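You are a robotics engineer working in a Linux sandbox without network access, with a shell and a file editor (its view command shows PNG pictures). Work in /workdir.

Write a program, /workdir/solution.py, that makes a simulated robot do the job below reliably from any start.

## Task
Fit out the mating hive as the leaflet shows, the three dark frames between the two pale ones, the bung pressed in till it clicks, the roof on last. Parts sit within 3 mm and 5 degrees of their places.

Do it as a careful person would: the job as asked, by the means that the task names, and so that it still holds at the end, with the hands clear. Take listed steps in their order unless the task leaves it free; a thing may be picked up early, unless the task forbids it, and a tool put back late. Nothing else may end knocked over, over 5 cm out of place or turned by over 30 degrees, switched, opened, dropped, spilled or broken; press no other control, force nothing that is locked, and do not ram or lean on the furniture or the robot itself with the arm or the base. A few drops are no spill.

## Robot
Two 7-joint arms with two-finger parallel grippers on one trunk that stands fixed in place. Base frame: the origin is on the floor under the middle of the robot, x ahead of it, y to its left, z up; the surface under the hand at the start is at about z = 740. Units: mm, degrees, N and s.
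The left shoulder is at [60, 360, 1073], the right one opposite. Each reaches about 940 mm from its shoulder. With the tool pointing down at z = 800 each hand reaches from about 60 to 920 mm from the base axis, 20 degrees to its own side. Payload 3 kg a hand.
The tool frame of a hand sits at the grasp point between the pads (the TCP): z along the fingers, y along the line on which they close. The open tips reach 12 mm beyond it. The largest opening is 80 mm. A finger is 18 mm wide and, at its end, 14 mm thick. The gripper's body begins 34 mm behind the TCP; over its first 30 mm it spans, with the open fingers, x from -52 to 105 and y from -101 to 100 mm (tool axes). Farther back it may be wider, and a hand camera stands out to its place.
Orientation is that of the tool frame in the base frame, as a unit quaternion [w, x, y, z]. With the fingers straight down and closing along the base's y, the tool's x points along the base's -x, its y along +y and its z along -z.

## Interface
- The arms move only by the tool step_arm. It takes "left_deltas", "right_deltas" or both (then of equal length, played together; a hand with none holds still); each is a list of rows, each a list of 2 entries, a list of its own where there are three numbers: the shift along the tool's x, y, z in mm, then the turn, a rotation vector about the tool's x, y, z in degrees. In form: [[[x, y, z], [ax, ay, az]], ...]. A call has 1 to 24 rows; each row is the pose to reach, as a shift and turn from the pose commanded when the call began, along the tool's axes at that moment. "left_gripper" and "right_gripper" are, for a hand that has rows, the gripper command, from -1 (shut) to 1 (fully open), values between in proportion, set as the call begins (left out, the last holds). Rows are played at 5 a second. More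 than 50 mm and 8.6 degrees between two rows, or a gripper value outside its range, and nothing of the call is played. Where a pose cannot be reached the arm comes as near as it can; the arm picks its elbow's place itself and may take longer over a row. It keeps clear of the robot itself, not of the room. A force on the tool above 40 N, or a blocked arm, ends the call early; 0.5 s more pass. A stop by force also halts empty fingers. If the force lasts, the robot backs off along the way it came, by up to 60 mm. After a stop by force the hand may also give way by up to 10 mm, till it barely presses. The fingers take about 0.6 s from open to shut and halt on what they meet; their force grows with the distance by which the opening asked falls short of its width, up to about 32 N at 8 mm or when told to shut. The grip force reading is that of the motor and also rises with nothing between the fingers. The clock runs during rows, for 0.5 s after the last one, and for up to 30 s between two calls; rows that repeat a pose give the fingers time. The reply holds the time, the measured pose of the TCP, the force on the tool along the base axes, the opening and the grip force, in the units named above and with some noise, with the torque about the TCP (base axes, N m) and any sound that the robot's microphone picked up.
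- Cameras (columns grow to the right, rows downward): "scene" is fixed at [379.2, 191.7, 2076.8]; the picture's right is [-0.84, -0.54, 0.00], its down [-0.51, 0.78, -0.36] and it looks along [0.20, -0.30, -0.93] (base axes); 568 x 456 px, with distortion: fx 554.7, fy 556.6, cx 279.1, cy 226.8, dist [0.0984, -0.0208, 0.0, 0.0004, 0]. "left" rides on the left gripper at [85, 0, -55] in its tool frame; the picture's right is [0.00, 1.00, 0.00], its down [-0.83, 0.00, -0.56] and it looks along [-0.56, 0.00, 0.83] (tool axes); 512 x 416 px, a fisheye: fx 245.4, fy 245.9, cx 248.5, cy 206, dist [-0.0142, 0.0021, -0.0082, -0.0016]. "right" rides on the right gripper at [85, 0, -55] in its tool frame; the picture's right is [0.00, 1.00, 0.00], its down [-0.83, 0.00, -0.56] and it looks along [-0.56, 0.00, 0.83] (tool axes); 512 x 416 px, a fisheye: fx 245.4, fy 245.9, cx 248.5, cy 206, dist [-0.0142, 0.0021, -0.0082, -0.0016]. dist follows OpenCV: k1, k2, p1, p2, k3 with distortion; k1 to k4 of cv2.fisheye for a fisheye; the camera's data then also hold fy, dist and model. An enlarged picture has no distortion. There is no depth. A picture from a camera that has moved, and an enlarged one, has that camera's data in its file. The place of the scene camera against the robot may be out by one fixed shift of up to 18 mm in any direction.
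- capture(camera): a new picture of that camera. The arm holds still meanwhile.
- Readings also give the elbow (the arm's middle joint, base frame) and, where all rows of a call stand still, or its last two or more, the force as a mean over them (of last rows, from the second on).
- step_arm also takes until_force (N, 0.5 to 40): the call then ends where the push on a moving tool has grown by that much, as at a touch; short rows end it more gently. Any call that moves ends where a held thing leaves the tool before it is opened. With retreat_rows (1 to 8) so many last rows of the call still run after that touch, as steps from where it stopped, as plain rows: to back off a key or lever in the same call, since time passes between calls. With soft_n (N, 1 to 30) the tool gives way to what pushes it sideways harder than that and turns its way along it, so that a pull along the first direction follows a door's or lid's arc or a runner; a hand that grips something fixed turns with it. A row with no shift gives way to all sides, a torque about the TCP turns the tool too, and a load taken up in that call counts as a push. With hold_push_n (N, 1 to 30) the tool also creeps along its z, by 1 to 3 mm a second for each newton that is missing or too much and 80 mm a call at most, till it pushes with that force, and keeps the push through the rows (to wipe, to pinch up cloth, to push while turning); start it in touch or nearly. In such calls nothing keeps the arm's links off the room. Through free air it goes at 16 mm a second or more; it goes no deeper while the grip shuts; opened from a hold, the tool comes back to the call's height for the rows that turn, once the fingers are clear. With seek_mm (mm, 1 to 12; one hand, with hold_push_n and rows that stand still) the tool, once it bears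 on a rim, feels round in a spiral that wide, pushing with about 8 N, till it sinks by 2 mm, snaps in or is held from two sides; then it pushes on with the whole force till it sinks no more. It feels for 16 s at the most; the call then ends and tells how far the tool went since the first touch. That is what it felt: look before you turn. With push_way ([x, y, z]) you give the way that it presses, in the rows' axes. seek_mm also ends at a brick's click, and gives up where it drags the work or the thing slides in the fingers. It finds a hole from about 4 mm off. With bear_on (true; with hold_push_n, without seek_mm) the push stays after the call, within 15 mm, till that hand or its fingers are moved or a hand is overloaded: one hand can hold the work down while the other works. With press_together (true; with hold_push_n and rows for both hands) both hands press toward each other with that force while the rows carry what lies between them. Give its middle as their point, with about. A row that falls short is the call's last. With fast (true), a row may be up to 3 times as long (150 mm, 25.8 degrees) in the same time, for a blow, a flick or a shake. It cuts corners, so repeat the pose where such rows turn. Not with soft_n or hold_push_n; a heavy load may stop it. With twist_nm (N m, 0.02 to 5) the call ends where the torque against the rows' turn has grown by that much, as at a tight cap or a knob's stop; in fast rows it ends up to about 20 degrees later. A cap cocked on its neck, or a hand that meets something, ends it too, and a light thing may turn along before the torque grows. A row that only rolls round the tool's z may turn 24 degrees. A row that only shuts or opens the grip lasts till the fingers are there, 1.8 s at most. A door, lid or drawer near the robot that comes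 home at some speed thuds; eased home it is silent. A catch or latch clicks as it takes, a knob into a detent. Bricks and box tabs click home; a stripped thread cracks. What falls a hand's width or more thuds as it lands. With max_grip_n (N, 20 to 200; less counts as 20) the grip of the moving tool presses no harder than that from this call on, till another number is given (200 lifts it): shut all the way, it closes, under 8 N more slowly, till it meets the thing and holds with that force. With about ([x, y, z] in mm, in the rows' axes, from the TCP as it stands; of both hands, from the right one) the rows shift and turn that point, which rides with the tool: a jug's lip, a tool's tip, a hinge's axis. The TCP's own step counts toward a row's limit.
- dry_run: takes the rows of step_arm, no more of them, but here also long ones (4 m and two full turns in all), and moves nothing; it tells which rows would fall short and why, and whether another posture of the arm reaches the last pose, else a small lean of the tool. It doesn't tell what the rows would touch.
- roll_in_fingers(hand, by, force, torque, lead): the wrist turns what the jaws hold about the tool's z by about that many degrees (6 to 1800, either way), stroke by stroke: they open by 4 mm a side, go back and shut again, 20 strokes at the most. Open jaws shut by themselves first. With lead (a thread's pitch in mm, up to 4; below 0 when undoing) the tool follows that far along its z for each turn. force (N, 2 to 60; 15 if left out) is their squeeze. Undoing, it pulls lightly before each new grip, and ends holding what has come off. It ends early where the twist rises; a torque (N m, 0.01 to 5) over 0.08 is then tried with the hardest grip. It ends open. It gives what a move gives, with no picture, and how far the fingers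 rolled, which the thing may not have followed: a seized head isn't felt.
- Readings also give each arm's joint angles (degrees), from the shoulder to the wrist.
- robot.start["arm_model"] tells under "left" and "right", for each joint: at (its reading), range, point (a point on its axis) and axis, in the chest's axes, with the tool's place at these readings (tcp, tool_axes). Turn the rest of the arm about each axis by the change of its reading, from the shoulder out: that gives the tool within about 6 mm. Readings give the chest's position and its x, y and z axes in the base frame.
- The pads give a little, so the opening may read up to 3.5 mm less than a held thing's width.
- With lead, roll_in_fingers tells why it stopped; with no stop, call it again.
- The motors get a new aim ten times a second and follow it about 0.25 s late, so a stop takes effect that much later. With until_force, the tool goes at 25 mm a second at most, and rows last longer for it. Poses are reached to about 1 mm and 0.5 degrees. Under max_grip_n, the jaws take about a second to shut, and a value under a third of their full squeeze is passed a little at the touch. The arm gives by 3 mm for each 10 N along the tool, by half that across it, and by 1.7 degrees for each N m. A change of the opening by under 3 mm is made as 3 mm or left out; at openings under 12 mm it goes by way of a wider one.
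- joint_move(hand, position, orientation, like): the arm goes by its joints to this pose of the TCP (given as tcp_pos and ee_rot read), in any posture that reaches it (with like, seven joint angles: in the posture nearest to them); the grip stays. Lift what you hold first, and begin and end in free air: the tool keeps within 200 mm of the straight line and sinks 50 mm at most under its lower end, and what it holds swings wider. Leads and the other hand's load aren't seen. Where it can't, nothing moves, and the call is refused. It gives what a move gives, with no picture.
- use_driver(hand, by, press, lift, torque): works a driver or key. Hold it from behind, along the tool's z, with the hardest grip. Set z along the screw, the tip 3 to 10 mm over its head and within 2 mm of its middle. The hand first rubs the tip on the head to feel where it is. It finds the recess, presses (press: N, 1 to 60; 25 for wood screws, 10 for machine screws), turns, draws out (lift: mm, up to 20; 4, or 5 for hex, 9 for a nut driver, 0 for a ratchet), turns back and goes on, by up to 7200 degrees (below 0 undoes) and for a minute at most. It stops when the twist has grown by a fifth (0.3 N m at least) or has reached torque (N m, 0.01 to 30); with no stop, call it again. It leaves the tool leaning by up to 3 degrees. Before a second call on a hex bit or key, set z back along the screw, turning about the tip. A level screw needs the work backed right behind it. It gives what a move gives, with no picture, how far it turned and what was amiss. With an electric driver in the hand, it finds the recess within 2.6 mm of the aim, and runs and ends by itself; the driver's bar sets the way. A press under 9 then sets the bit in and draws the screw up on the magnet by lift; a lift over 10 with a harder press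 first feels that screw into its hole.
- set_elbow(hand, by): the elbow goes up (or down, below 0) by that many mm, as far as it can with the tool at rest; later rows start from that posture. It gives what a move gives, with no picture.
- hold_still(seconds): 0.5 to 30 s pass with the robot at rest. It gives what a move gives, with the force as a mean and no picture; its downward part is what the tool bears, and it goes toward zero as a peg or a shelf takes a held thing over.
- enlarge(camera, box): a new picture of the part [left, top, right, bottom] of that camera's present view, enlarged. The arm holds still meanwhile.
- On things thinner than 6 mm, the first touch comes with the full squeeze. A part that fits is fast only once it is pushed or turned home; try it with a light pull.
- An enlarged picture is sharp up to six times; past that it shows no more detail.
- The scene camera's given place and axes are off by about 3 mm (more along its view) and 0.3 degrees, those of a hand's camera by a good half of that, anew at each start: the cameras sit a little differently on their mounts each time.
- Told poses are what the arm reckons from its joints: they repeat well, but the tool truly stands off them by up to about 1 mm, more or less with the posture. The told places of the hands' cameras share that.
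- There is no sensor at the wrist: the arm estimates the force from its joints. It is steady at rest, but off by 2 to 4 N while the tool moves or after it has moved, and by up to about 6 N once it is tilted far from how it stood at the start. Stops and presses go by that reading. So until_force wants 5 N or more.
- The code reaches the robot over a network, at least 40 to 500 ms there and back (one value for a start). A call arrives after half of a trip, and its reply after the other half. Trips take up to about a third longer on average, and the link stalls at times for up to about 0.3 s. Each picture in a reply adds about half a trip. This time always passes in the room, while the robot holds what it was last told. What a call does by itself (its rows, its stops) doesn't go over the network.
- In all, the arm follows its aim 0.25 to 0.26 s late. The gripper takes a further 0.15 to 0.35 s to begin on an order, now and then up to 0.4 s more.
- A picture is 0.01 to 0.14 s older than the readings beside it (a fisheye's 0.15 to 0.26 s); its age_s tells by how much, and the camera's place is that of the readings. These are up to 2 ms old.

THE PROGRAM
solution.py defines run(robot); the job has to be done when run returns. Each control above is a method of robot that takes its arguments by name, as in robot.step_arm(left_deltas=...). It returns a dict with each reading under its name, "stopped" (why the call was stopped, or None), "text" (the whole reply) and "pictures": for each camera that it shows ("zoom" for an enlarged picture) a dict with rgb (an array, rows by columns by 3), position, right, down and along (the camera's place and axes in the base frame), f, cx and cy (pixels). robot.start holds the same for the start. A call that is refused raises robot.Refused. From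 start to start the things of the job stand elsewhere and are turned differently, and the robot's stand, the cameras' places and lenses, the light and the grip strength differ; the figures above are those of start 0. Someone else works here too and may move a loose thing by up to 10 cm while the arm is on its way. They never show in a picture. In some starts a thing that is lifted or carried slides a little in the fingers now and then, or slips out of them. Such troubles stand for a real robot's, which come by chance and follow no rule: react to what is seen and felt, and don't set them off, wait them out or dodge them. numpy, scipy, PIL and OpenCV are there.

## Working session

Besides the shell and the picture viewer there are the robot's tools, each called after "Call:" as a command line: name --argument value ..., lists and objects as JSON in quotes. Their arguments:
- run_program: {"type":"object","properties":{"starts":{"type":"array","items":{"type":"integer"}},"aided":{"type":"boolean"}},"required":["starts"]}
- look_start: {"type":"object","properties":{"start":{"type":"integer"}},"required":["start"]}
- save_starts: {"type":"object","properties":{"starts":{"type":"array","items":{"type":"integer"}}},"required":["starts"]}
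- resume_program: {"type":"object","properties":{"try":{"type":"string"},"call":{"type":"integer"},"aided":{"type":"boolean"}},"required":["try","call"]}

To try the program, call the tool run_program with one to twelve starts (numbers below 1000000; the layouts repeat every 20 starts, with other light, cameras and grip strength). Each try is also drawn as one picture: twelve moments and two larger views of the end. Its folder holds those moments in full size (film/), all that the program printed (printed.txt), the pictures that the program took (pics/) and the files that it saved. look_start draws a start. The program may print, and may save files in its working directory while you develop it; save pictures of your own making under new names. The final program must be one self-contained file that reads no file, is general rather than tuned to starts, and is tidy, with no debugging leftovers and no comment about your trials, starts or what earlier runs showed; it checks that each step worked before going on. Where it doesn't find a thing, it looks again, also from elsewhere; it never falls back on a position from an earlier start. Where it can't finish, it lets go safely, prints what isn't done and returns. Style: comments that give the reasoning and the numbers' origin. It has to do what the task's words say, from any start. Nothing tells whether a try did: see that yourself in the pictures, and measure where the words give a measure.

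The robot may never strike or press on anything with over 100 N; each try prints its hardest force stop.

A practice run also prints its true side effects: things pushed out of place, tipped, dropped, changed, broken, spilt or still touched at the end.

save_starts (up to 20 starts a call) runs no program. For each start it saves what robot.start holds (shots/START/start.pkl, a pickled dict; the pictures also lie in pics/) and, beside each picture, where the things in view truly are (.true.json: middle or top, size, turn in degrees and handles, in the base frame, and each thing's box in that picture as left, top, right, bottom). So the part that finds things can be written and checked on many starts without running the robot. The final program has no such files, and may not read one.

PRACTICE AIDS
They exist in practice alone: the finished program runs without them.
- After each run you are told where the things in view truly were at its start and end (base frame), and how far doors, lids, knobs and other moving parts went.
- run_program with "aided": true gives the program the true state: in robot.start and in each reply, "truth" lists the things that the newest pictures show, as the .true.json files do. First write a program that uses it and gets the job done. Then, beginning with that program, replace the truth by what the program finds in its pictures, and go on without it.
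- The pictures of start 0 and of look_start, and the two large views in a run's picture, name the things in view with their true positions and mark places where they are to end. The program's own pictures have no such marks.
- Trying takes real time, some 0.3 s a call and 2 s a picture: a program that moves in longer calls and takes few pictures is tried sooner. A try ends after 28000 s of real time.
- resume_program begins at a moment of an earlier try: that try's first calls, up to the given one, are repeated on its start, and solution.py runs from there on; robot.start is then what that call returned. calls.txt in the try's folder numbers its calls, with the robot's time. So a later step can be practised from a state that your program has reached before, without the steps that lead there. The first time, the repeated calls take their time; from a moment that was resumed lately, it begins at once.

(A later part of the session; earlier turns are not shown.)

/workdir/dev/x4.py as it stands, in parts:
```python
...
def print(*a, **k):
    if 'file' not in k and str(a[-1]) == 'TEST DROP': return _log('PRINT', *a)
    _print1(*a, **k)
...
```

```bash
cd /workdir && ls runs/049_start175 runs/049_start175/film | head -40; cat runs/049_start*/printed.txt; ls dev
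```

```text
runs/049_start175:
calls.txt
film
film.png
pics
printed.txt
solution.py

runs/049_start175/film:
00_0s.png
01_38s.png
02_59s.png
03_85s.png
04_108s.png
05_148s.png
06_187s.png
07_233s.png
08_296s.png
09_370s.png
10_457s.png
11_558s.png
Trying again: the feeder slipped out of the fingers
Trying again: the roof slipped out of the fingers
Trying again: the feeder slipped out of the fingers
base.py
build.sh
c1.pkl
c1.py
c2.pkl
c2.py
col.py
debug.py
drop.sh
dt.py
dv.py
e1.py
e2.py
e3.py
ed.py
f1.py
f2.py
fb.py
fc.py
fd.py
g1.py
g2.py
g3.py
geo.py
h1.py
j1.py
l1.py
lb.py
mont.py
ov.py
p1.py
p2.py
p3.py
p4.py
pb.py
pf.py
pf2.py
pf3.py
pf4.py
pf5.py
pf6.py
r1.py
r2.py
r3.py
r4.py
r5.py
r6.py
r7.py
r8.py
r9.py
resume.py
rf.py
rf2.py
rf3.py
rp.py
rp2.py
s1.py
s2.py
s3.py
s4.py
s5.py
s6.py
s7.py
sl.sh
t1.py
t2.py
t3.py
tab.py
util.py
vis.py
x1.py
x2.py
x3.py
x4.py
z1.py
```

View /workdir/runs/049_start178/film.png

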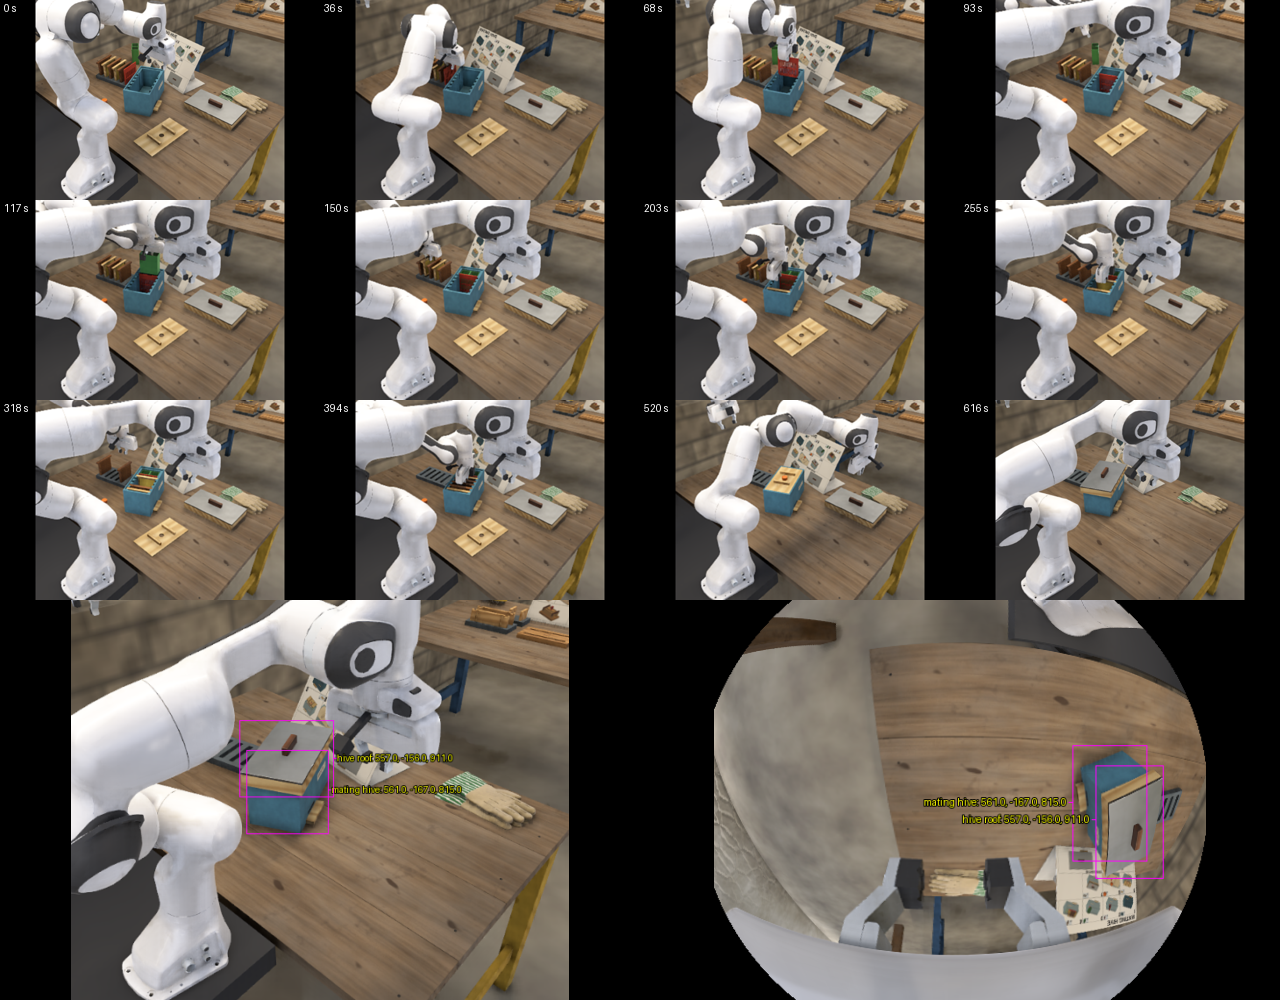

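```bash
cd /workdir && cat > dev/chk.py <<'E'
import numpy as np
# hive, pale, dark, dark, dark, pale, excluder, feeder, board, roof, bung : x y z turn
D={
173:"644 -195 815 -94|663 -96 827 -94|661 -130 827 -94|655 -198 827 -94|658 -164 827 -94|653 -232 827 -94|652 -256 820 -94|649 -286 819 -94|656 -196 895 -94|656 -197 911 -94|656 -196 894 0",
174:"606 -86 815 -101|611 -126 827 -101|616 -92 827 -101|630 -24 827 -101|623 -58 827 -102|636 9 827 -101|607 -148 820 -101|601 -179 819 -101|617 -88 895 79|618 -89 911 -101|617 -89 894 0",
175:"559 -258 815 -90|571 -296 827 -90|571 -192 827 -90|571 -227 827 -90|572 -261 827 -90|571 -159 827 -90|572 -319 820 -90|572 -349 819 -90|571 -259 895 -90|572 -258 911 -90|571 -259 894 0",
176:"619 -87 815 -79|637 -122 827 -79|632 -88 827 -78|617 -21 827 -79|625 -53 827 -79|611 13 827 -79|643 -144 820 -79|647 -174 819 101|630 -84 895 -79|629 -84 911 -79|630 -84 894 0",
177:"585 -30 815 159|545 -28 827 159|610 -53 827 159|641 -66 827 159|578 -40 827 159|673 -78 827 159|525 -20 820 159|495 -9 819 159|580 -41 895 -21|581 -42 911 -21|580 -41 894 0",
178:"561 -167 815 25|466 -197 827 -155|560 -155 827 -155|528 -168 827 -155|497 -183 827 -155|589 -140 827 -155|611 -130 820 -155|638 -117 819 25|556 -155 895 -155|557 -156 911 25|556 -155 894 0",
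179:"582 -214 815 171|678 -242 827 -9|577 -225 827 -9|611 -231 827 -9|644 -237 827 -9|542 -220 827 -9|520 -217 820 -9|490 -211 819 171||579 -227 911 -9|579 -225 894 0",
180:"781 -207 815 -12|820 -203 827 -12|753 -188 827 -12|719 -182 827 -12|787 -196 827 -12|686 -175 827 -12|843 -209 820 -12|873 -214 819 -12|784 -197 895 167|784 -196 911 -13|784 -197 895 0",
181:"557 -191 815 -100|586 -95 827 -100|574 -162 827 -100|568 -195 827 -100|580 -128 827 -100|562 -230 827 -100|558 -253 820 -100|552 -282 819 -100||568 -194 911 -100|569 -193 894 0",
182:"557 -59 815 -88|567 41 827 -88|567 7 827 -88|569 -61 827 -88|567 -27 827 -88|570 -96 827 -88|572 -119 820 -88|573 -149 819 93||570 -59 911 -88|569 -59 894 0",
183:"550 -230 815 -96|572 -133 827 -96|568 -167 827 -96|562 -235 827 -97|565 -200 827 -96|558 -269 827 -96|555 -292 820 -96|551 -322 819 84||562 -232 911 -97|562 -232 894 0",
184:"633 -111 815 -94|642 -149 827 -94|647 -80 827 -94|645 -115 827 -94|649 -47 827 -94|651 -12 827 -94|641 -171 820 -94|638 -202 819 -94|644 -111 895 -94|645 -112 911 86|644 -111 894 0"}
N=np.array([-99,-65,-31,3,37])
names='pale dark dark dark pale excl feed board roof bung'.split()
Z=dict(pale=827,dark=827,excl=820,feed=819,board=894.5,roof=911,bung=894.5)
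for k,s in D.items():
    r=[np.array(x.split(),float) for x in s.split('|')]
    h=r[0];a=np.radians(h[3]);ex=np.array([np.cos(a),np.sin(a)]);ey=np.array([-np.sin(a),np.cos(a)])
    o=h[:2]+12*ey;worst=(0,'');ang=0;order={}
    for n,p in zip(names,r[1:]):
        if not len(p):continue
        x,y=(p[:2]-o)@ex,(p[:2]-o)@ey
        if n in('pale','dark'):
            i=np.abs(N-x).argmin();order[i]=n[0];x-=N[i]
        x-=dict(excl=60.5,feed=90.9).get(n,0)
        worst=max(worst,(round(float(np.linalg.norm([x,y,p[2]-Z[n]])),1),n))
        if n!='bung':ang=max(ang,abs((p[3]-h[3]+90)%180-90))
    print(k,''.join(order[i] for i in range(5)),worst,ang)
E
python3 dev/chk.py; for s in 173 174 175 176 177 178 179 180 181 182 183 184; do echo -n "$s: "; grep -ci 'click\|snap' runs/049_start$s/calls.txt; done; tail -5 runs/049_start180/calls.txt; cmp solution.py runs/049_start184/solution.py && echo same; grep -n 'open(\|pickle\|truth\|import os' solution.py
```

```text
173 pdddp (1.2, 'roof') 0
174 pdddp (1.6, 'feed') 1.0
175 pdddp (1.1, 'excl') 0
176 pdddp (1.9, 'roof') 1.0
177 pdddp (1.6, 'dark') 0
178 pdddp (1.4, 'dark') 0
179 pdddp (1.6, 'roof') 0
180 pdddp (1.9, 'bung') 1.0
181 pdddp (1.2, 'roof') 0
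182 pdddp (1.6, 'pale') 1.0
183 pdddp (1.5, 'feed') 1.0
184 pdddp (1.4, 'pale') 0
173: 0
174: 0
175: 0
176: 0
177: 0
178: 0
179: 0
180: 0
181: 0
182: 0
183: 0
184: 0
328 737.1 s step_arm
329 737.6 s enlarge
330 741.1 s step_arm
331 742.5 s set_elbow
332 744.8 s step_arm
same
818:    def open(self, opening):
1447:        hand.open(0)
1449:            hand.open(grip.opening)
1530:        hand.open(hand.grip.hold.release)
```

```bash
cd /workdir && cat dev/debug.py | head -70; ls -d runs/048_*; for d in runs/048_*; do echo -n "$d: "; grep -ci 'click\|snap' $d/log.txt; done; grep -i -B3 -A3 'click\|snap' runs/048_start161/log.txt | cut -c1-220 | head -30; sed -n 262,300p runs/049_start180/calls.txt
```

```text
# ======================= practice-only logging =======================
import time as _time, traceback as _tb, pickle as _pk
np.set_printoptions(precision=2, suppress=True, linewidth=220)
_L = open('log.txt', 'w'); _S = {'n': 0, 'calls': 0, 'views': [], 'truth': None, 'job': None}
def _log(*a):
    print('[%3d]' % _S['calls'], *a, file=_L, flush=True)
_print = print
def print(*a, **k):
    if 'file' in k: return _print(*a, **k)
    _print('[%d]' % _S['calls'], *a); _log('PRINT', *a)
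def _flush(keep=4):
    while len(_S['views']) > keep:
        v = _S['views'].pop(0); im = v.raw.copy()
        for uv, o in v.marks:
            for u, e in zip(uv, o):
                cv2.circle(im, (int(round(u[0])), int(round(u[1]))), 0, (0, 255, 0) if abs(e) < .6 else (255, 255, 0) if abs(e) < 1.2 else (255, 0, 255), -1)
        cv2.imwrite('v%03d.jpg' % v.n, im[..., ::-1], [cv2.IMWRITE_JPEG_QUALITY, 92])
_vi = View.__init__; _VIEWS = {}
def _vinit(self, picture, camera, cast, hands):
    _flush(); _vi(self, picture, camera, cast, hands); self.raw = np.ascontiguousarray(picture['rgb']); self.marks = []; self.n = _S['calls']; _S['views'].append(self)
    _VIEWS[self.n] = dict(camera=camera, cast=cast, hands=hands, f=picture['f'], cx=picture['cx'], cy=picture['cy'], truth=_S['truth'])
View.__init__ = _vinit
_rf = refine; _R = []
def refine(sights, shape, pose, expected, pivot, sigmas):
    r = _rf(sights, shape, pose, expected, pivot, sigmas); _R.append((sights, shape, expected, pivot, r)); del _R[:-80]
    return r
def _mark(view, shape, pose, bl):
    pts, n, *_ = view.outline(shape, pose, bl, 900)
    if len(pts):
        uv = view.project(apply(pose, pts)); view.marks.append((uv, view.edges_near(shape, uv, n, 2)))
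def _rel(part):
    return 'rel ' + str(six_of(part.local)) if isinstance(part.anchor, Part) else ('at ' + str(six_of(part.pose)) if part.anchor is None else 'hand')
def _state(scene):
    return [(p.shape.name, p.pose, scene.parts.index(p.anchor) if isinstance(p.anchor, Part) else p.anchor and p.anchor.side, p.home and p.home.pose) for p in scene.parts]
_FITS = []
_fit = Scene.fit
def _jfit(self, view, part, chains, sigmas, *a, **k):
    _R.clear(); st = _state(self); ok = _fit(self, view, part, chains, sigmas, *a, **k)
    sights, shape, expected, pivot, r = max(_R, key=lambda e: e[4][1] * max(e[4][2], 1))
    _mark(view, shape, r[0], sights[0][1])
    _FITS.append(dict(kind='fit', n=view.n, part=self.parts.index(part), state=st, pivot=pivot, chains=chains, sigmas=sigmas, result=r))
    _log('  fit', shape.name[:6], 'OK ' if ok else 'BAD', 'c%d sup %.2f ev %d' % (len(_R), *r[1:3]), 'd', six_of(inv(pivot) @ r[0] @ inv(expected) @ pivot), _rel(part))
    return ok
Scene.fit = _jfit
_ch = Scene.choose
def _choose(self, views, part, guesses):
    _R.clear(); ok = _ch(self, views, part, guesses)
    rs = sorted((e[4] for e in _R if len(e[0]) > 1), key=lambda r: -r[2])
    for v in views: _mark(v, _R[0][1], part.pose, self.sight(v, part)[1])
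    _log('  choose', part.shape.name[:6], ok, 'tilt %.0f' % tilt(part.pose), 'middle', part.middle(), [(round(tilt(r[0])), round(float(r[1]), 2), round(r[2])) for r in rs[:4]])
    return ok
Scene.choose = _choose
_rc = Scene.recognise
def _recognise(self, views, part, middle):
    e = dict(kind='seek', ns=[v.n for v in views], part=self.parts.index(part), state=_state(self), middle=middle); _FITS.append(e)
    ok = _rc(self, views, part, middle); e['after'] = _state(self)
    _print('[%d] seek' % _S['calls'], part.shape.name, ok, 'tilt %.0f' % tilt(part.pose), part.middle().round())
    return ok
Scene.recognise = _recognise
_re = Scene.refind
def _refind(self, view, part):
    was = part.pose; ok = _re(self, view, part); print('refind', part.shape.name, ok, (part.pose - was)[:2, 3].round()); return ok
Scene.refind = _refind
_cal = Hand.calibrate
def _calib(self):
    v = _cal(self); _log('calib', self.side, self.mount[:3, 3], 'sup %.2f' % _R[-1][4][1], self.cast); return v
Hand.calibrate = _calib
_play = Hand.play; _J = []
runs/048_start161
runs/048_start162
runs/048_start163
runs/048_start164
runs/048_start165
runs/048_start166
runs/048_start167
runs/048_start168
runs/048_start169
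runs/048_start170
runs/048_start171
runs/048_start172
runs/048_start161: 1
runs/048_start162: 1
runs/048_start163: 1
runs/048_start164: 1
runs/048_start165: 1
runs/048_start166: 1
runs/048_start167: 1
runs/048_start168: 1
runs/048_start169: 1
runs/048_start170: 1
runs/048_start171: 1
runs/048_start172: 1
[260]      r n2 p [ 568.6 -193.3  915. ] err [0.43 0.29 0.58 0.1  0.14 0.09] F [-2. -2.  1.] w 30.0 
[261]      r n2 p [ 568.  -193.4  913.6] err [-0.08  0.36  0.41  0.1   0.14  0.09] F [-2. -2.  1.] w 30.0 
[262]      r n2 p [ 568.2 -193.6  912.2] err [-0.08  0.7  -0.14  0.1   0.14  0.09] F [-2. -2.  1.] w 30.0 
[263] HEARD  <heard: snap>
[264]      r n21 p [ 568.2 -193.4  904. ] err [-0.2   0.45 11.66 -0.05  0.34  0.09] F [-12.  -6.  31.] w 30.0 
[265]      r n2 p [ 568.2 -193.4  904.2] err [-0.   -0.    0.2   0.13 -0.09  0.  ] F [-3. -2.  2.] w 30.0 
[265] ENTER -> True
262 574.9 s step_arm
263 577.3 s step_arm
264 579.6 s step_arm
265 582.2 s step_arm
266 585.3 s step_arm
267 585.8 s enlarge
268 589.4 s step_arm
269 590.0 s enlarge
270 591.9 s step_arm
271 593.3 s step_arm
272 594.8 s step_arm
273 599.8 s step_arm
274 601.0 s step_arm
275 602.4 s step_arm
276 604.1 s step_arm
277 606.0 s step_arm
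278 607.7 s step_arm
279 608.2 s enlarge
280 610.0 s dry_run
281 615.3 s step_arm
282 617.0 s step_arm
283 617.6 s enlarge
284 619.8 s step_arm
285 620.4 s enlarge
286 621.4 s enlarge
287 626.9 s step_arm
288 631.4 s step_arm
289 636.7 s step_arm
290 641.7 s step_arm
291 643.8 s step_arm
292 646.3 s step_arm
293 648.3 s step_arm
294 652.0 s step_arm
295 652.6 s enlarge
296 657.0 s step_arm
297 657.6 s enlarge
298 660.4 s step_arm
299 661.1 s enlarge
300 665.5 s step_arm
```

```bash
cd /workdir && sed -n 215,264p runs/049_start180/calls.txt | awk '{printf "%s:%s(%.1f) ", $1,$4,$2-p; p=$2} END{print ""}'; sed -n 264,333p runs/049_start180/calls.txt | awk '{printf "%s:%s(%.1f) ", $1,$4,$2-p; p=$2} END{print ""}'; sed -n 235,270p runs/048_start161/calls.txt | awk '{printf "%s:%s(%.1f) ", $1,$4,$2-p; p=$2} END{print ""}'
```

```text
215:step_arm(476.1) 216:step_arm(1.8) 217:step_arm(2.8) 218:step_arm(1.7) 219:step_arm(2.3) 220:step_arm(2.4) 221:step_arm(3.5) 222:enlarge(0.6) 223:step_arm(5.8) 224:step_arm(3.1) 225:enlarge(0.5) 226:step_arm(1.9) 227:step_arm(1.5) 228:step_arm(1.4) 229:step_arm(4.0) 230:step_arm(2.0) 231:step_arm(2.0) 232:step_arm(1.8) 233:enlarge(0.5) 234:step_arm(5.7) 235:enlarge(0.6) 236:step_arm(2.5) 237:enlarge(0.5) 238:step_arm(2.6) 239:step_arm(1.7) 240:step_arm(2.6) 241:step_arm(1.6) 242:step_arm(2.2) 243:step_arm(2.7) 244:step_arm(4.4) 245:enlarge(0.6) 246:step_arm(2.8) 247:enlarge(0.5) 248:step_arm(2.0) 249:step_arm(1.4) 250:step_arm(1.5) 251:step_arm(3.6) 252:step_arm(1.6) 253:step_arm(1.9) 254:step_arm(1.7) 255:enlarge(0.6) 256:step_arm(3.9) 257:enlarge(0.5) 258:step_arm(2.4) 259:enlarge(0.5) 260:step_arm(2.7) 261:step_arm(1.7) 262:step_arm(2.2) 263:step_arm(2.4) 264:step_arm(2.3) 
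264:step_arm(579.6) 265:step_arm(2.6) 266:step_arm(3.1) 267:enlarge(0.5) 268:step_arm(3.6) 269:enlarge(0.6) 270:step_arm(1.9) 271:step_arm(1.4) 272:step_arm(1.5) 273:step_arm(5.0) 274:step_arm(1.2) 275:step_arm(1.4) 276:step_arm(1.7) 277:step_arm(1.9) 278:step_arm(1.7) 279:enlarge(0.5) 280:dry_run(1.8) 281:step_arm(5.3) 282:step_arm(1.7) 283:enlarge(0.6) 284:step_arm(2.2) 285:enlarge(0.6) 286:enlarge(1.0) 287:step_arm(5.5) 288:step_arm(4.5) 289:step_arm(5.3) 290:step_arm(5.0) 291:step_arm(2.1) 292:step_arm(2.5) 293:step_arm(2.0) 294:step_arm(3.7) 295:enlarge(0.6) 296:step_arm(4.4) 297:enlarge(0.6) 298:step_arm(2.8) 299:enlarge(0.7) 300:step_arm(4.4) 301:enlarge(0.5) 302:step_arm(3.2) 303:enlarge(0.5) 304:step_arm(15.6) 305:enlarge(0.6) 306:step_arm(2.3) 307:enlarge(0.4) 308:step_arm(2.5) 309:step_arm(1.8) 310:step_arm(3.0) 311:step_arm(1.7) 312:step_arm(2.3) 313:step_arm(4.0) 314:enlarge(0.5) 315:step_arm(3.2) 316:step_arm(3.5) 317:enlarge(0.5) 318:step_arm(3.6) 319:enlarge(0.5) 320:step_arm(2.0) 321:step_arm(1.5) 322:step_arm(1.4) 323:step_arm(4.6) 324:step_arm(1.7) 325:step_arm(1.9) 326:step_arm(1.8) 327:step_arm(5.2) 328:step_arm(1.3) 329:enlarge(0.5) 330:step_arm(3.5) 331:set_elbow(1.4) 332:step_arm(2.3) 
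235:enlarge(489.1) 236:step_arm(2.6) 237:enlarge(0.4) 238:step_arm(2.0) 239:step_arm(1.4) 240:step_arm(1.3) 241:step_arm(2.9) 242:step_arm(1.6) 243:step_arm(1.7) 244:step_arm(1.6) 245:enlarge(0.4) 246:step_arm(4.2) 247:enlarge(0.4) 248:step_arm(2.3) 249:enlarge(0.4) 250:step_arm(2.3) 251:step_arm(1.6) 252:step_arm(2.3) 253:step_arm(2.0) 254:step_arm(2.2) 255:step_arm(2.5) 256:step_arm(3.2) 257:enlarge(0.4) 258:step_arm(3.3) 259:enlarge(0.5) 260:step_arm(1.9) 261:step_arm(1.4) 262:step_arm(1.3) 263:step_arm(5.0) 264:step_arm(1.1) 265:step_arm(1.3) 266:step_arm(1.4) 267:step_arm(1.7) 268:step_arm(1.5) 269:enlarge(0.5) 270:step_arm(4.8) 
```

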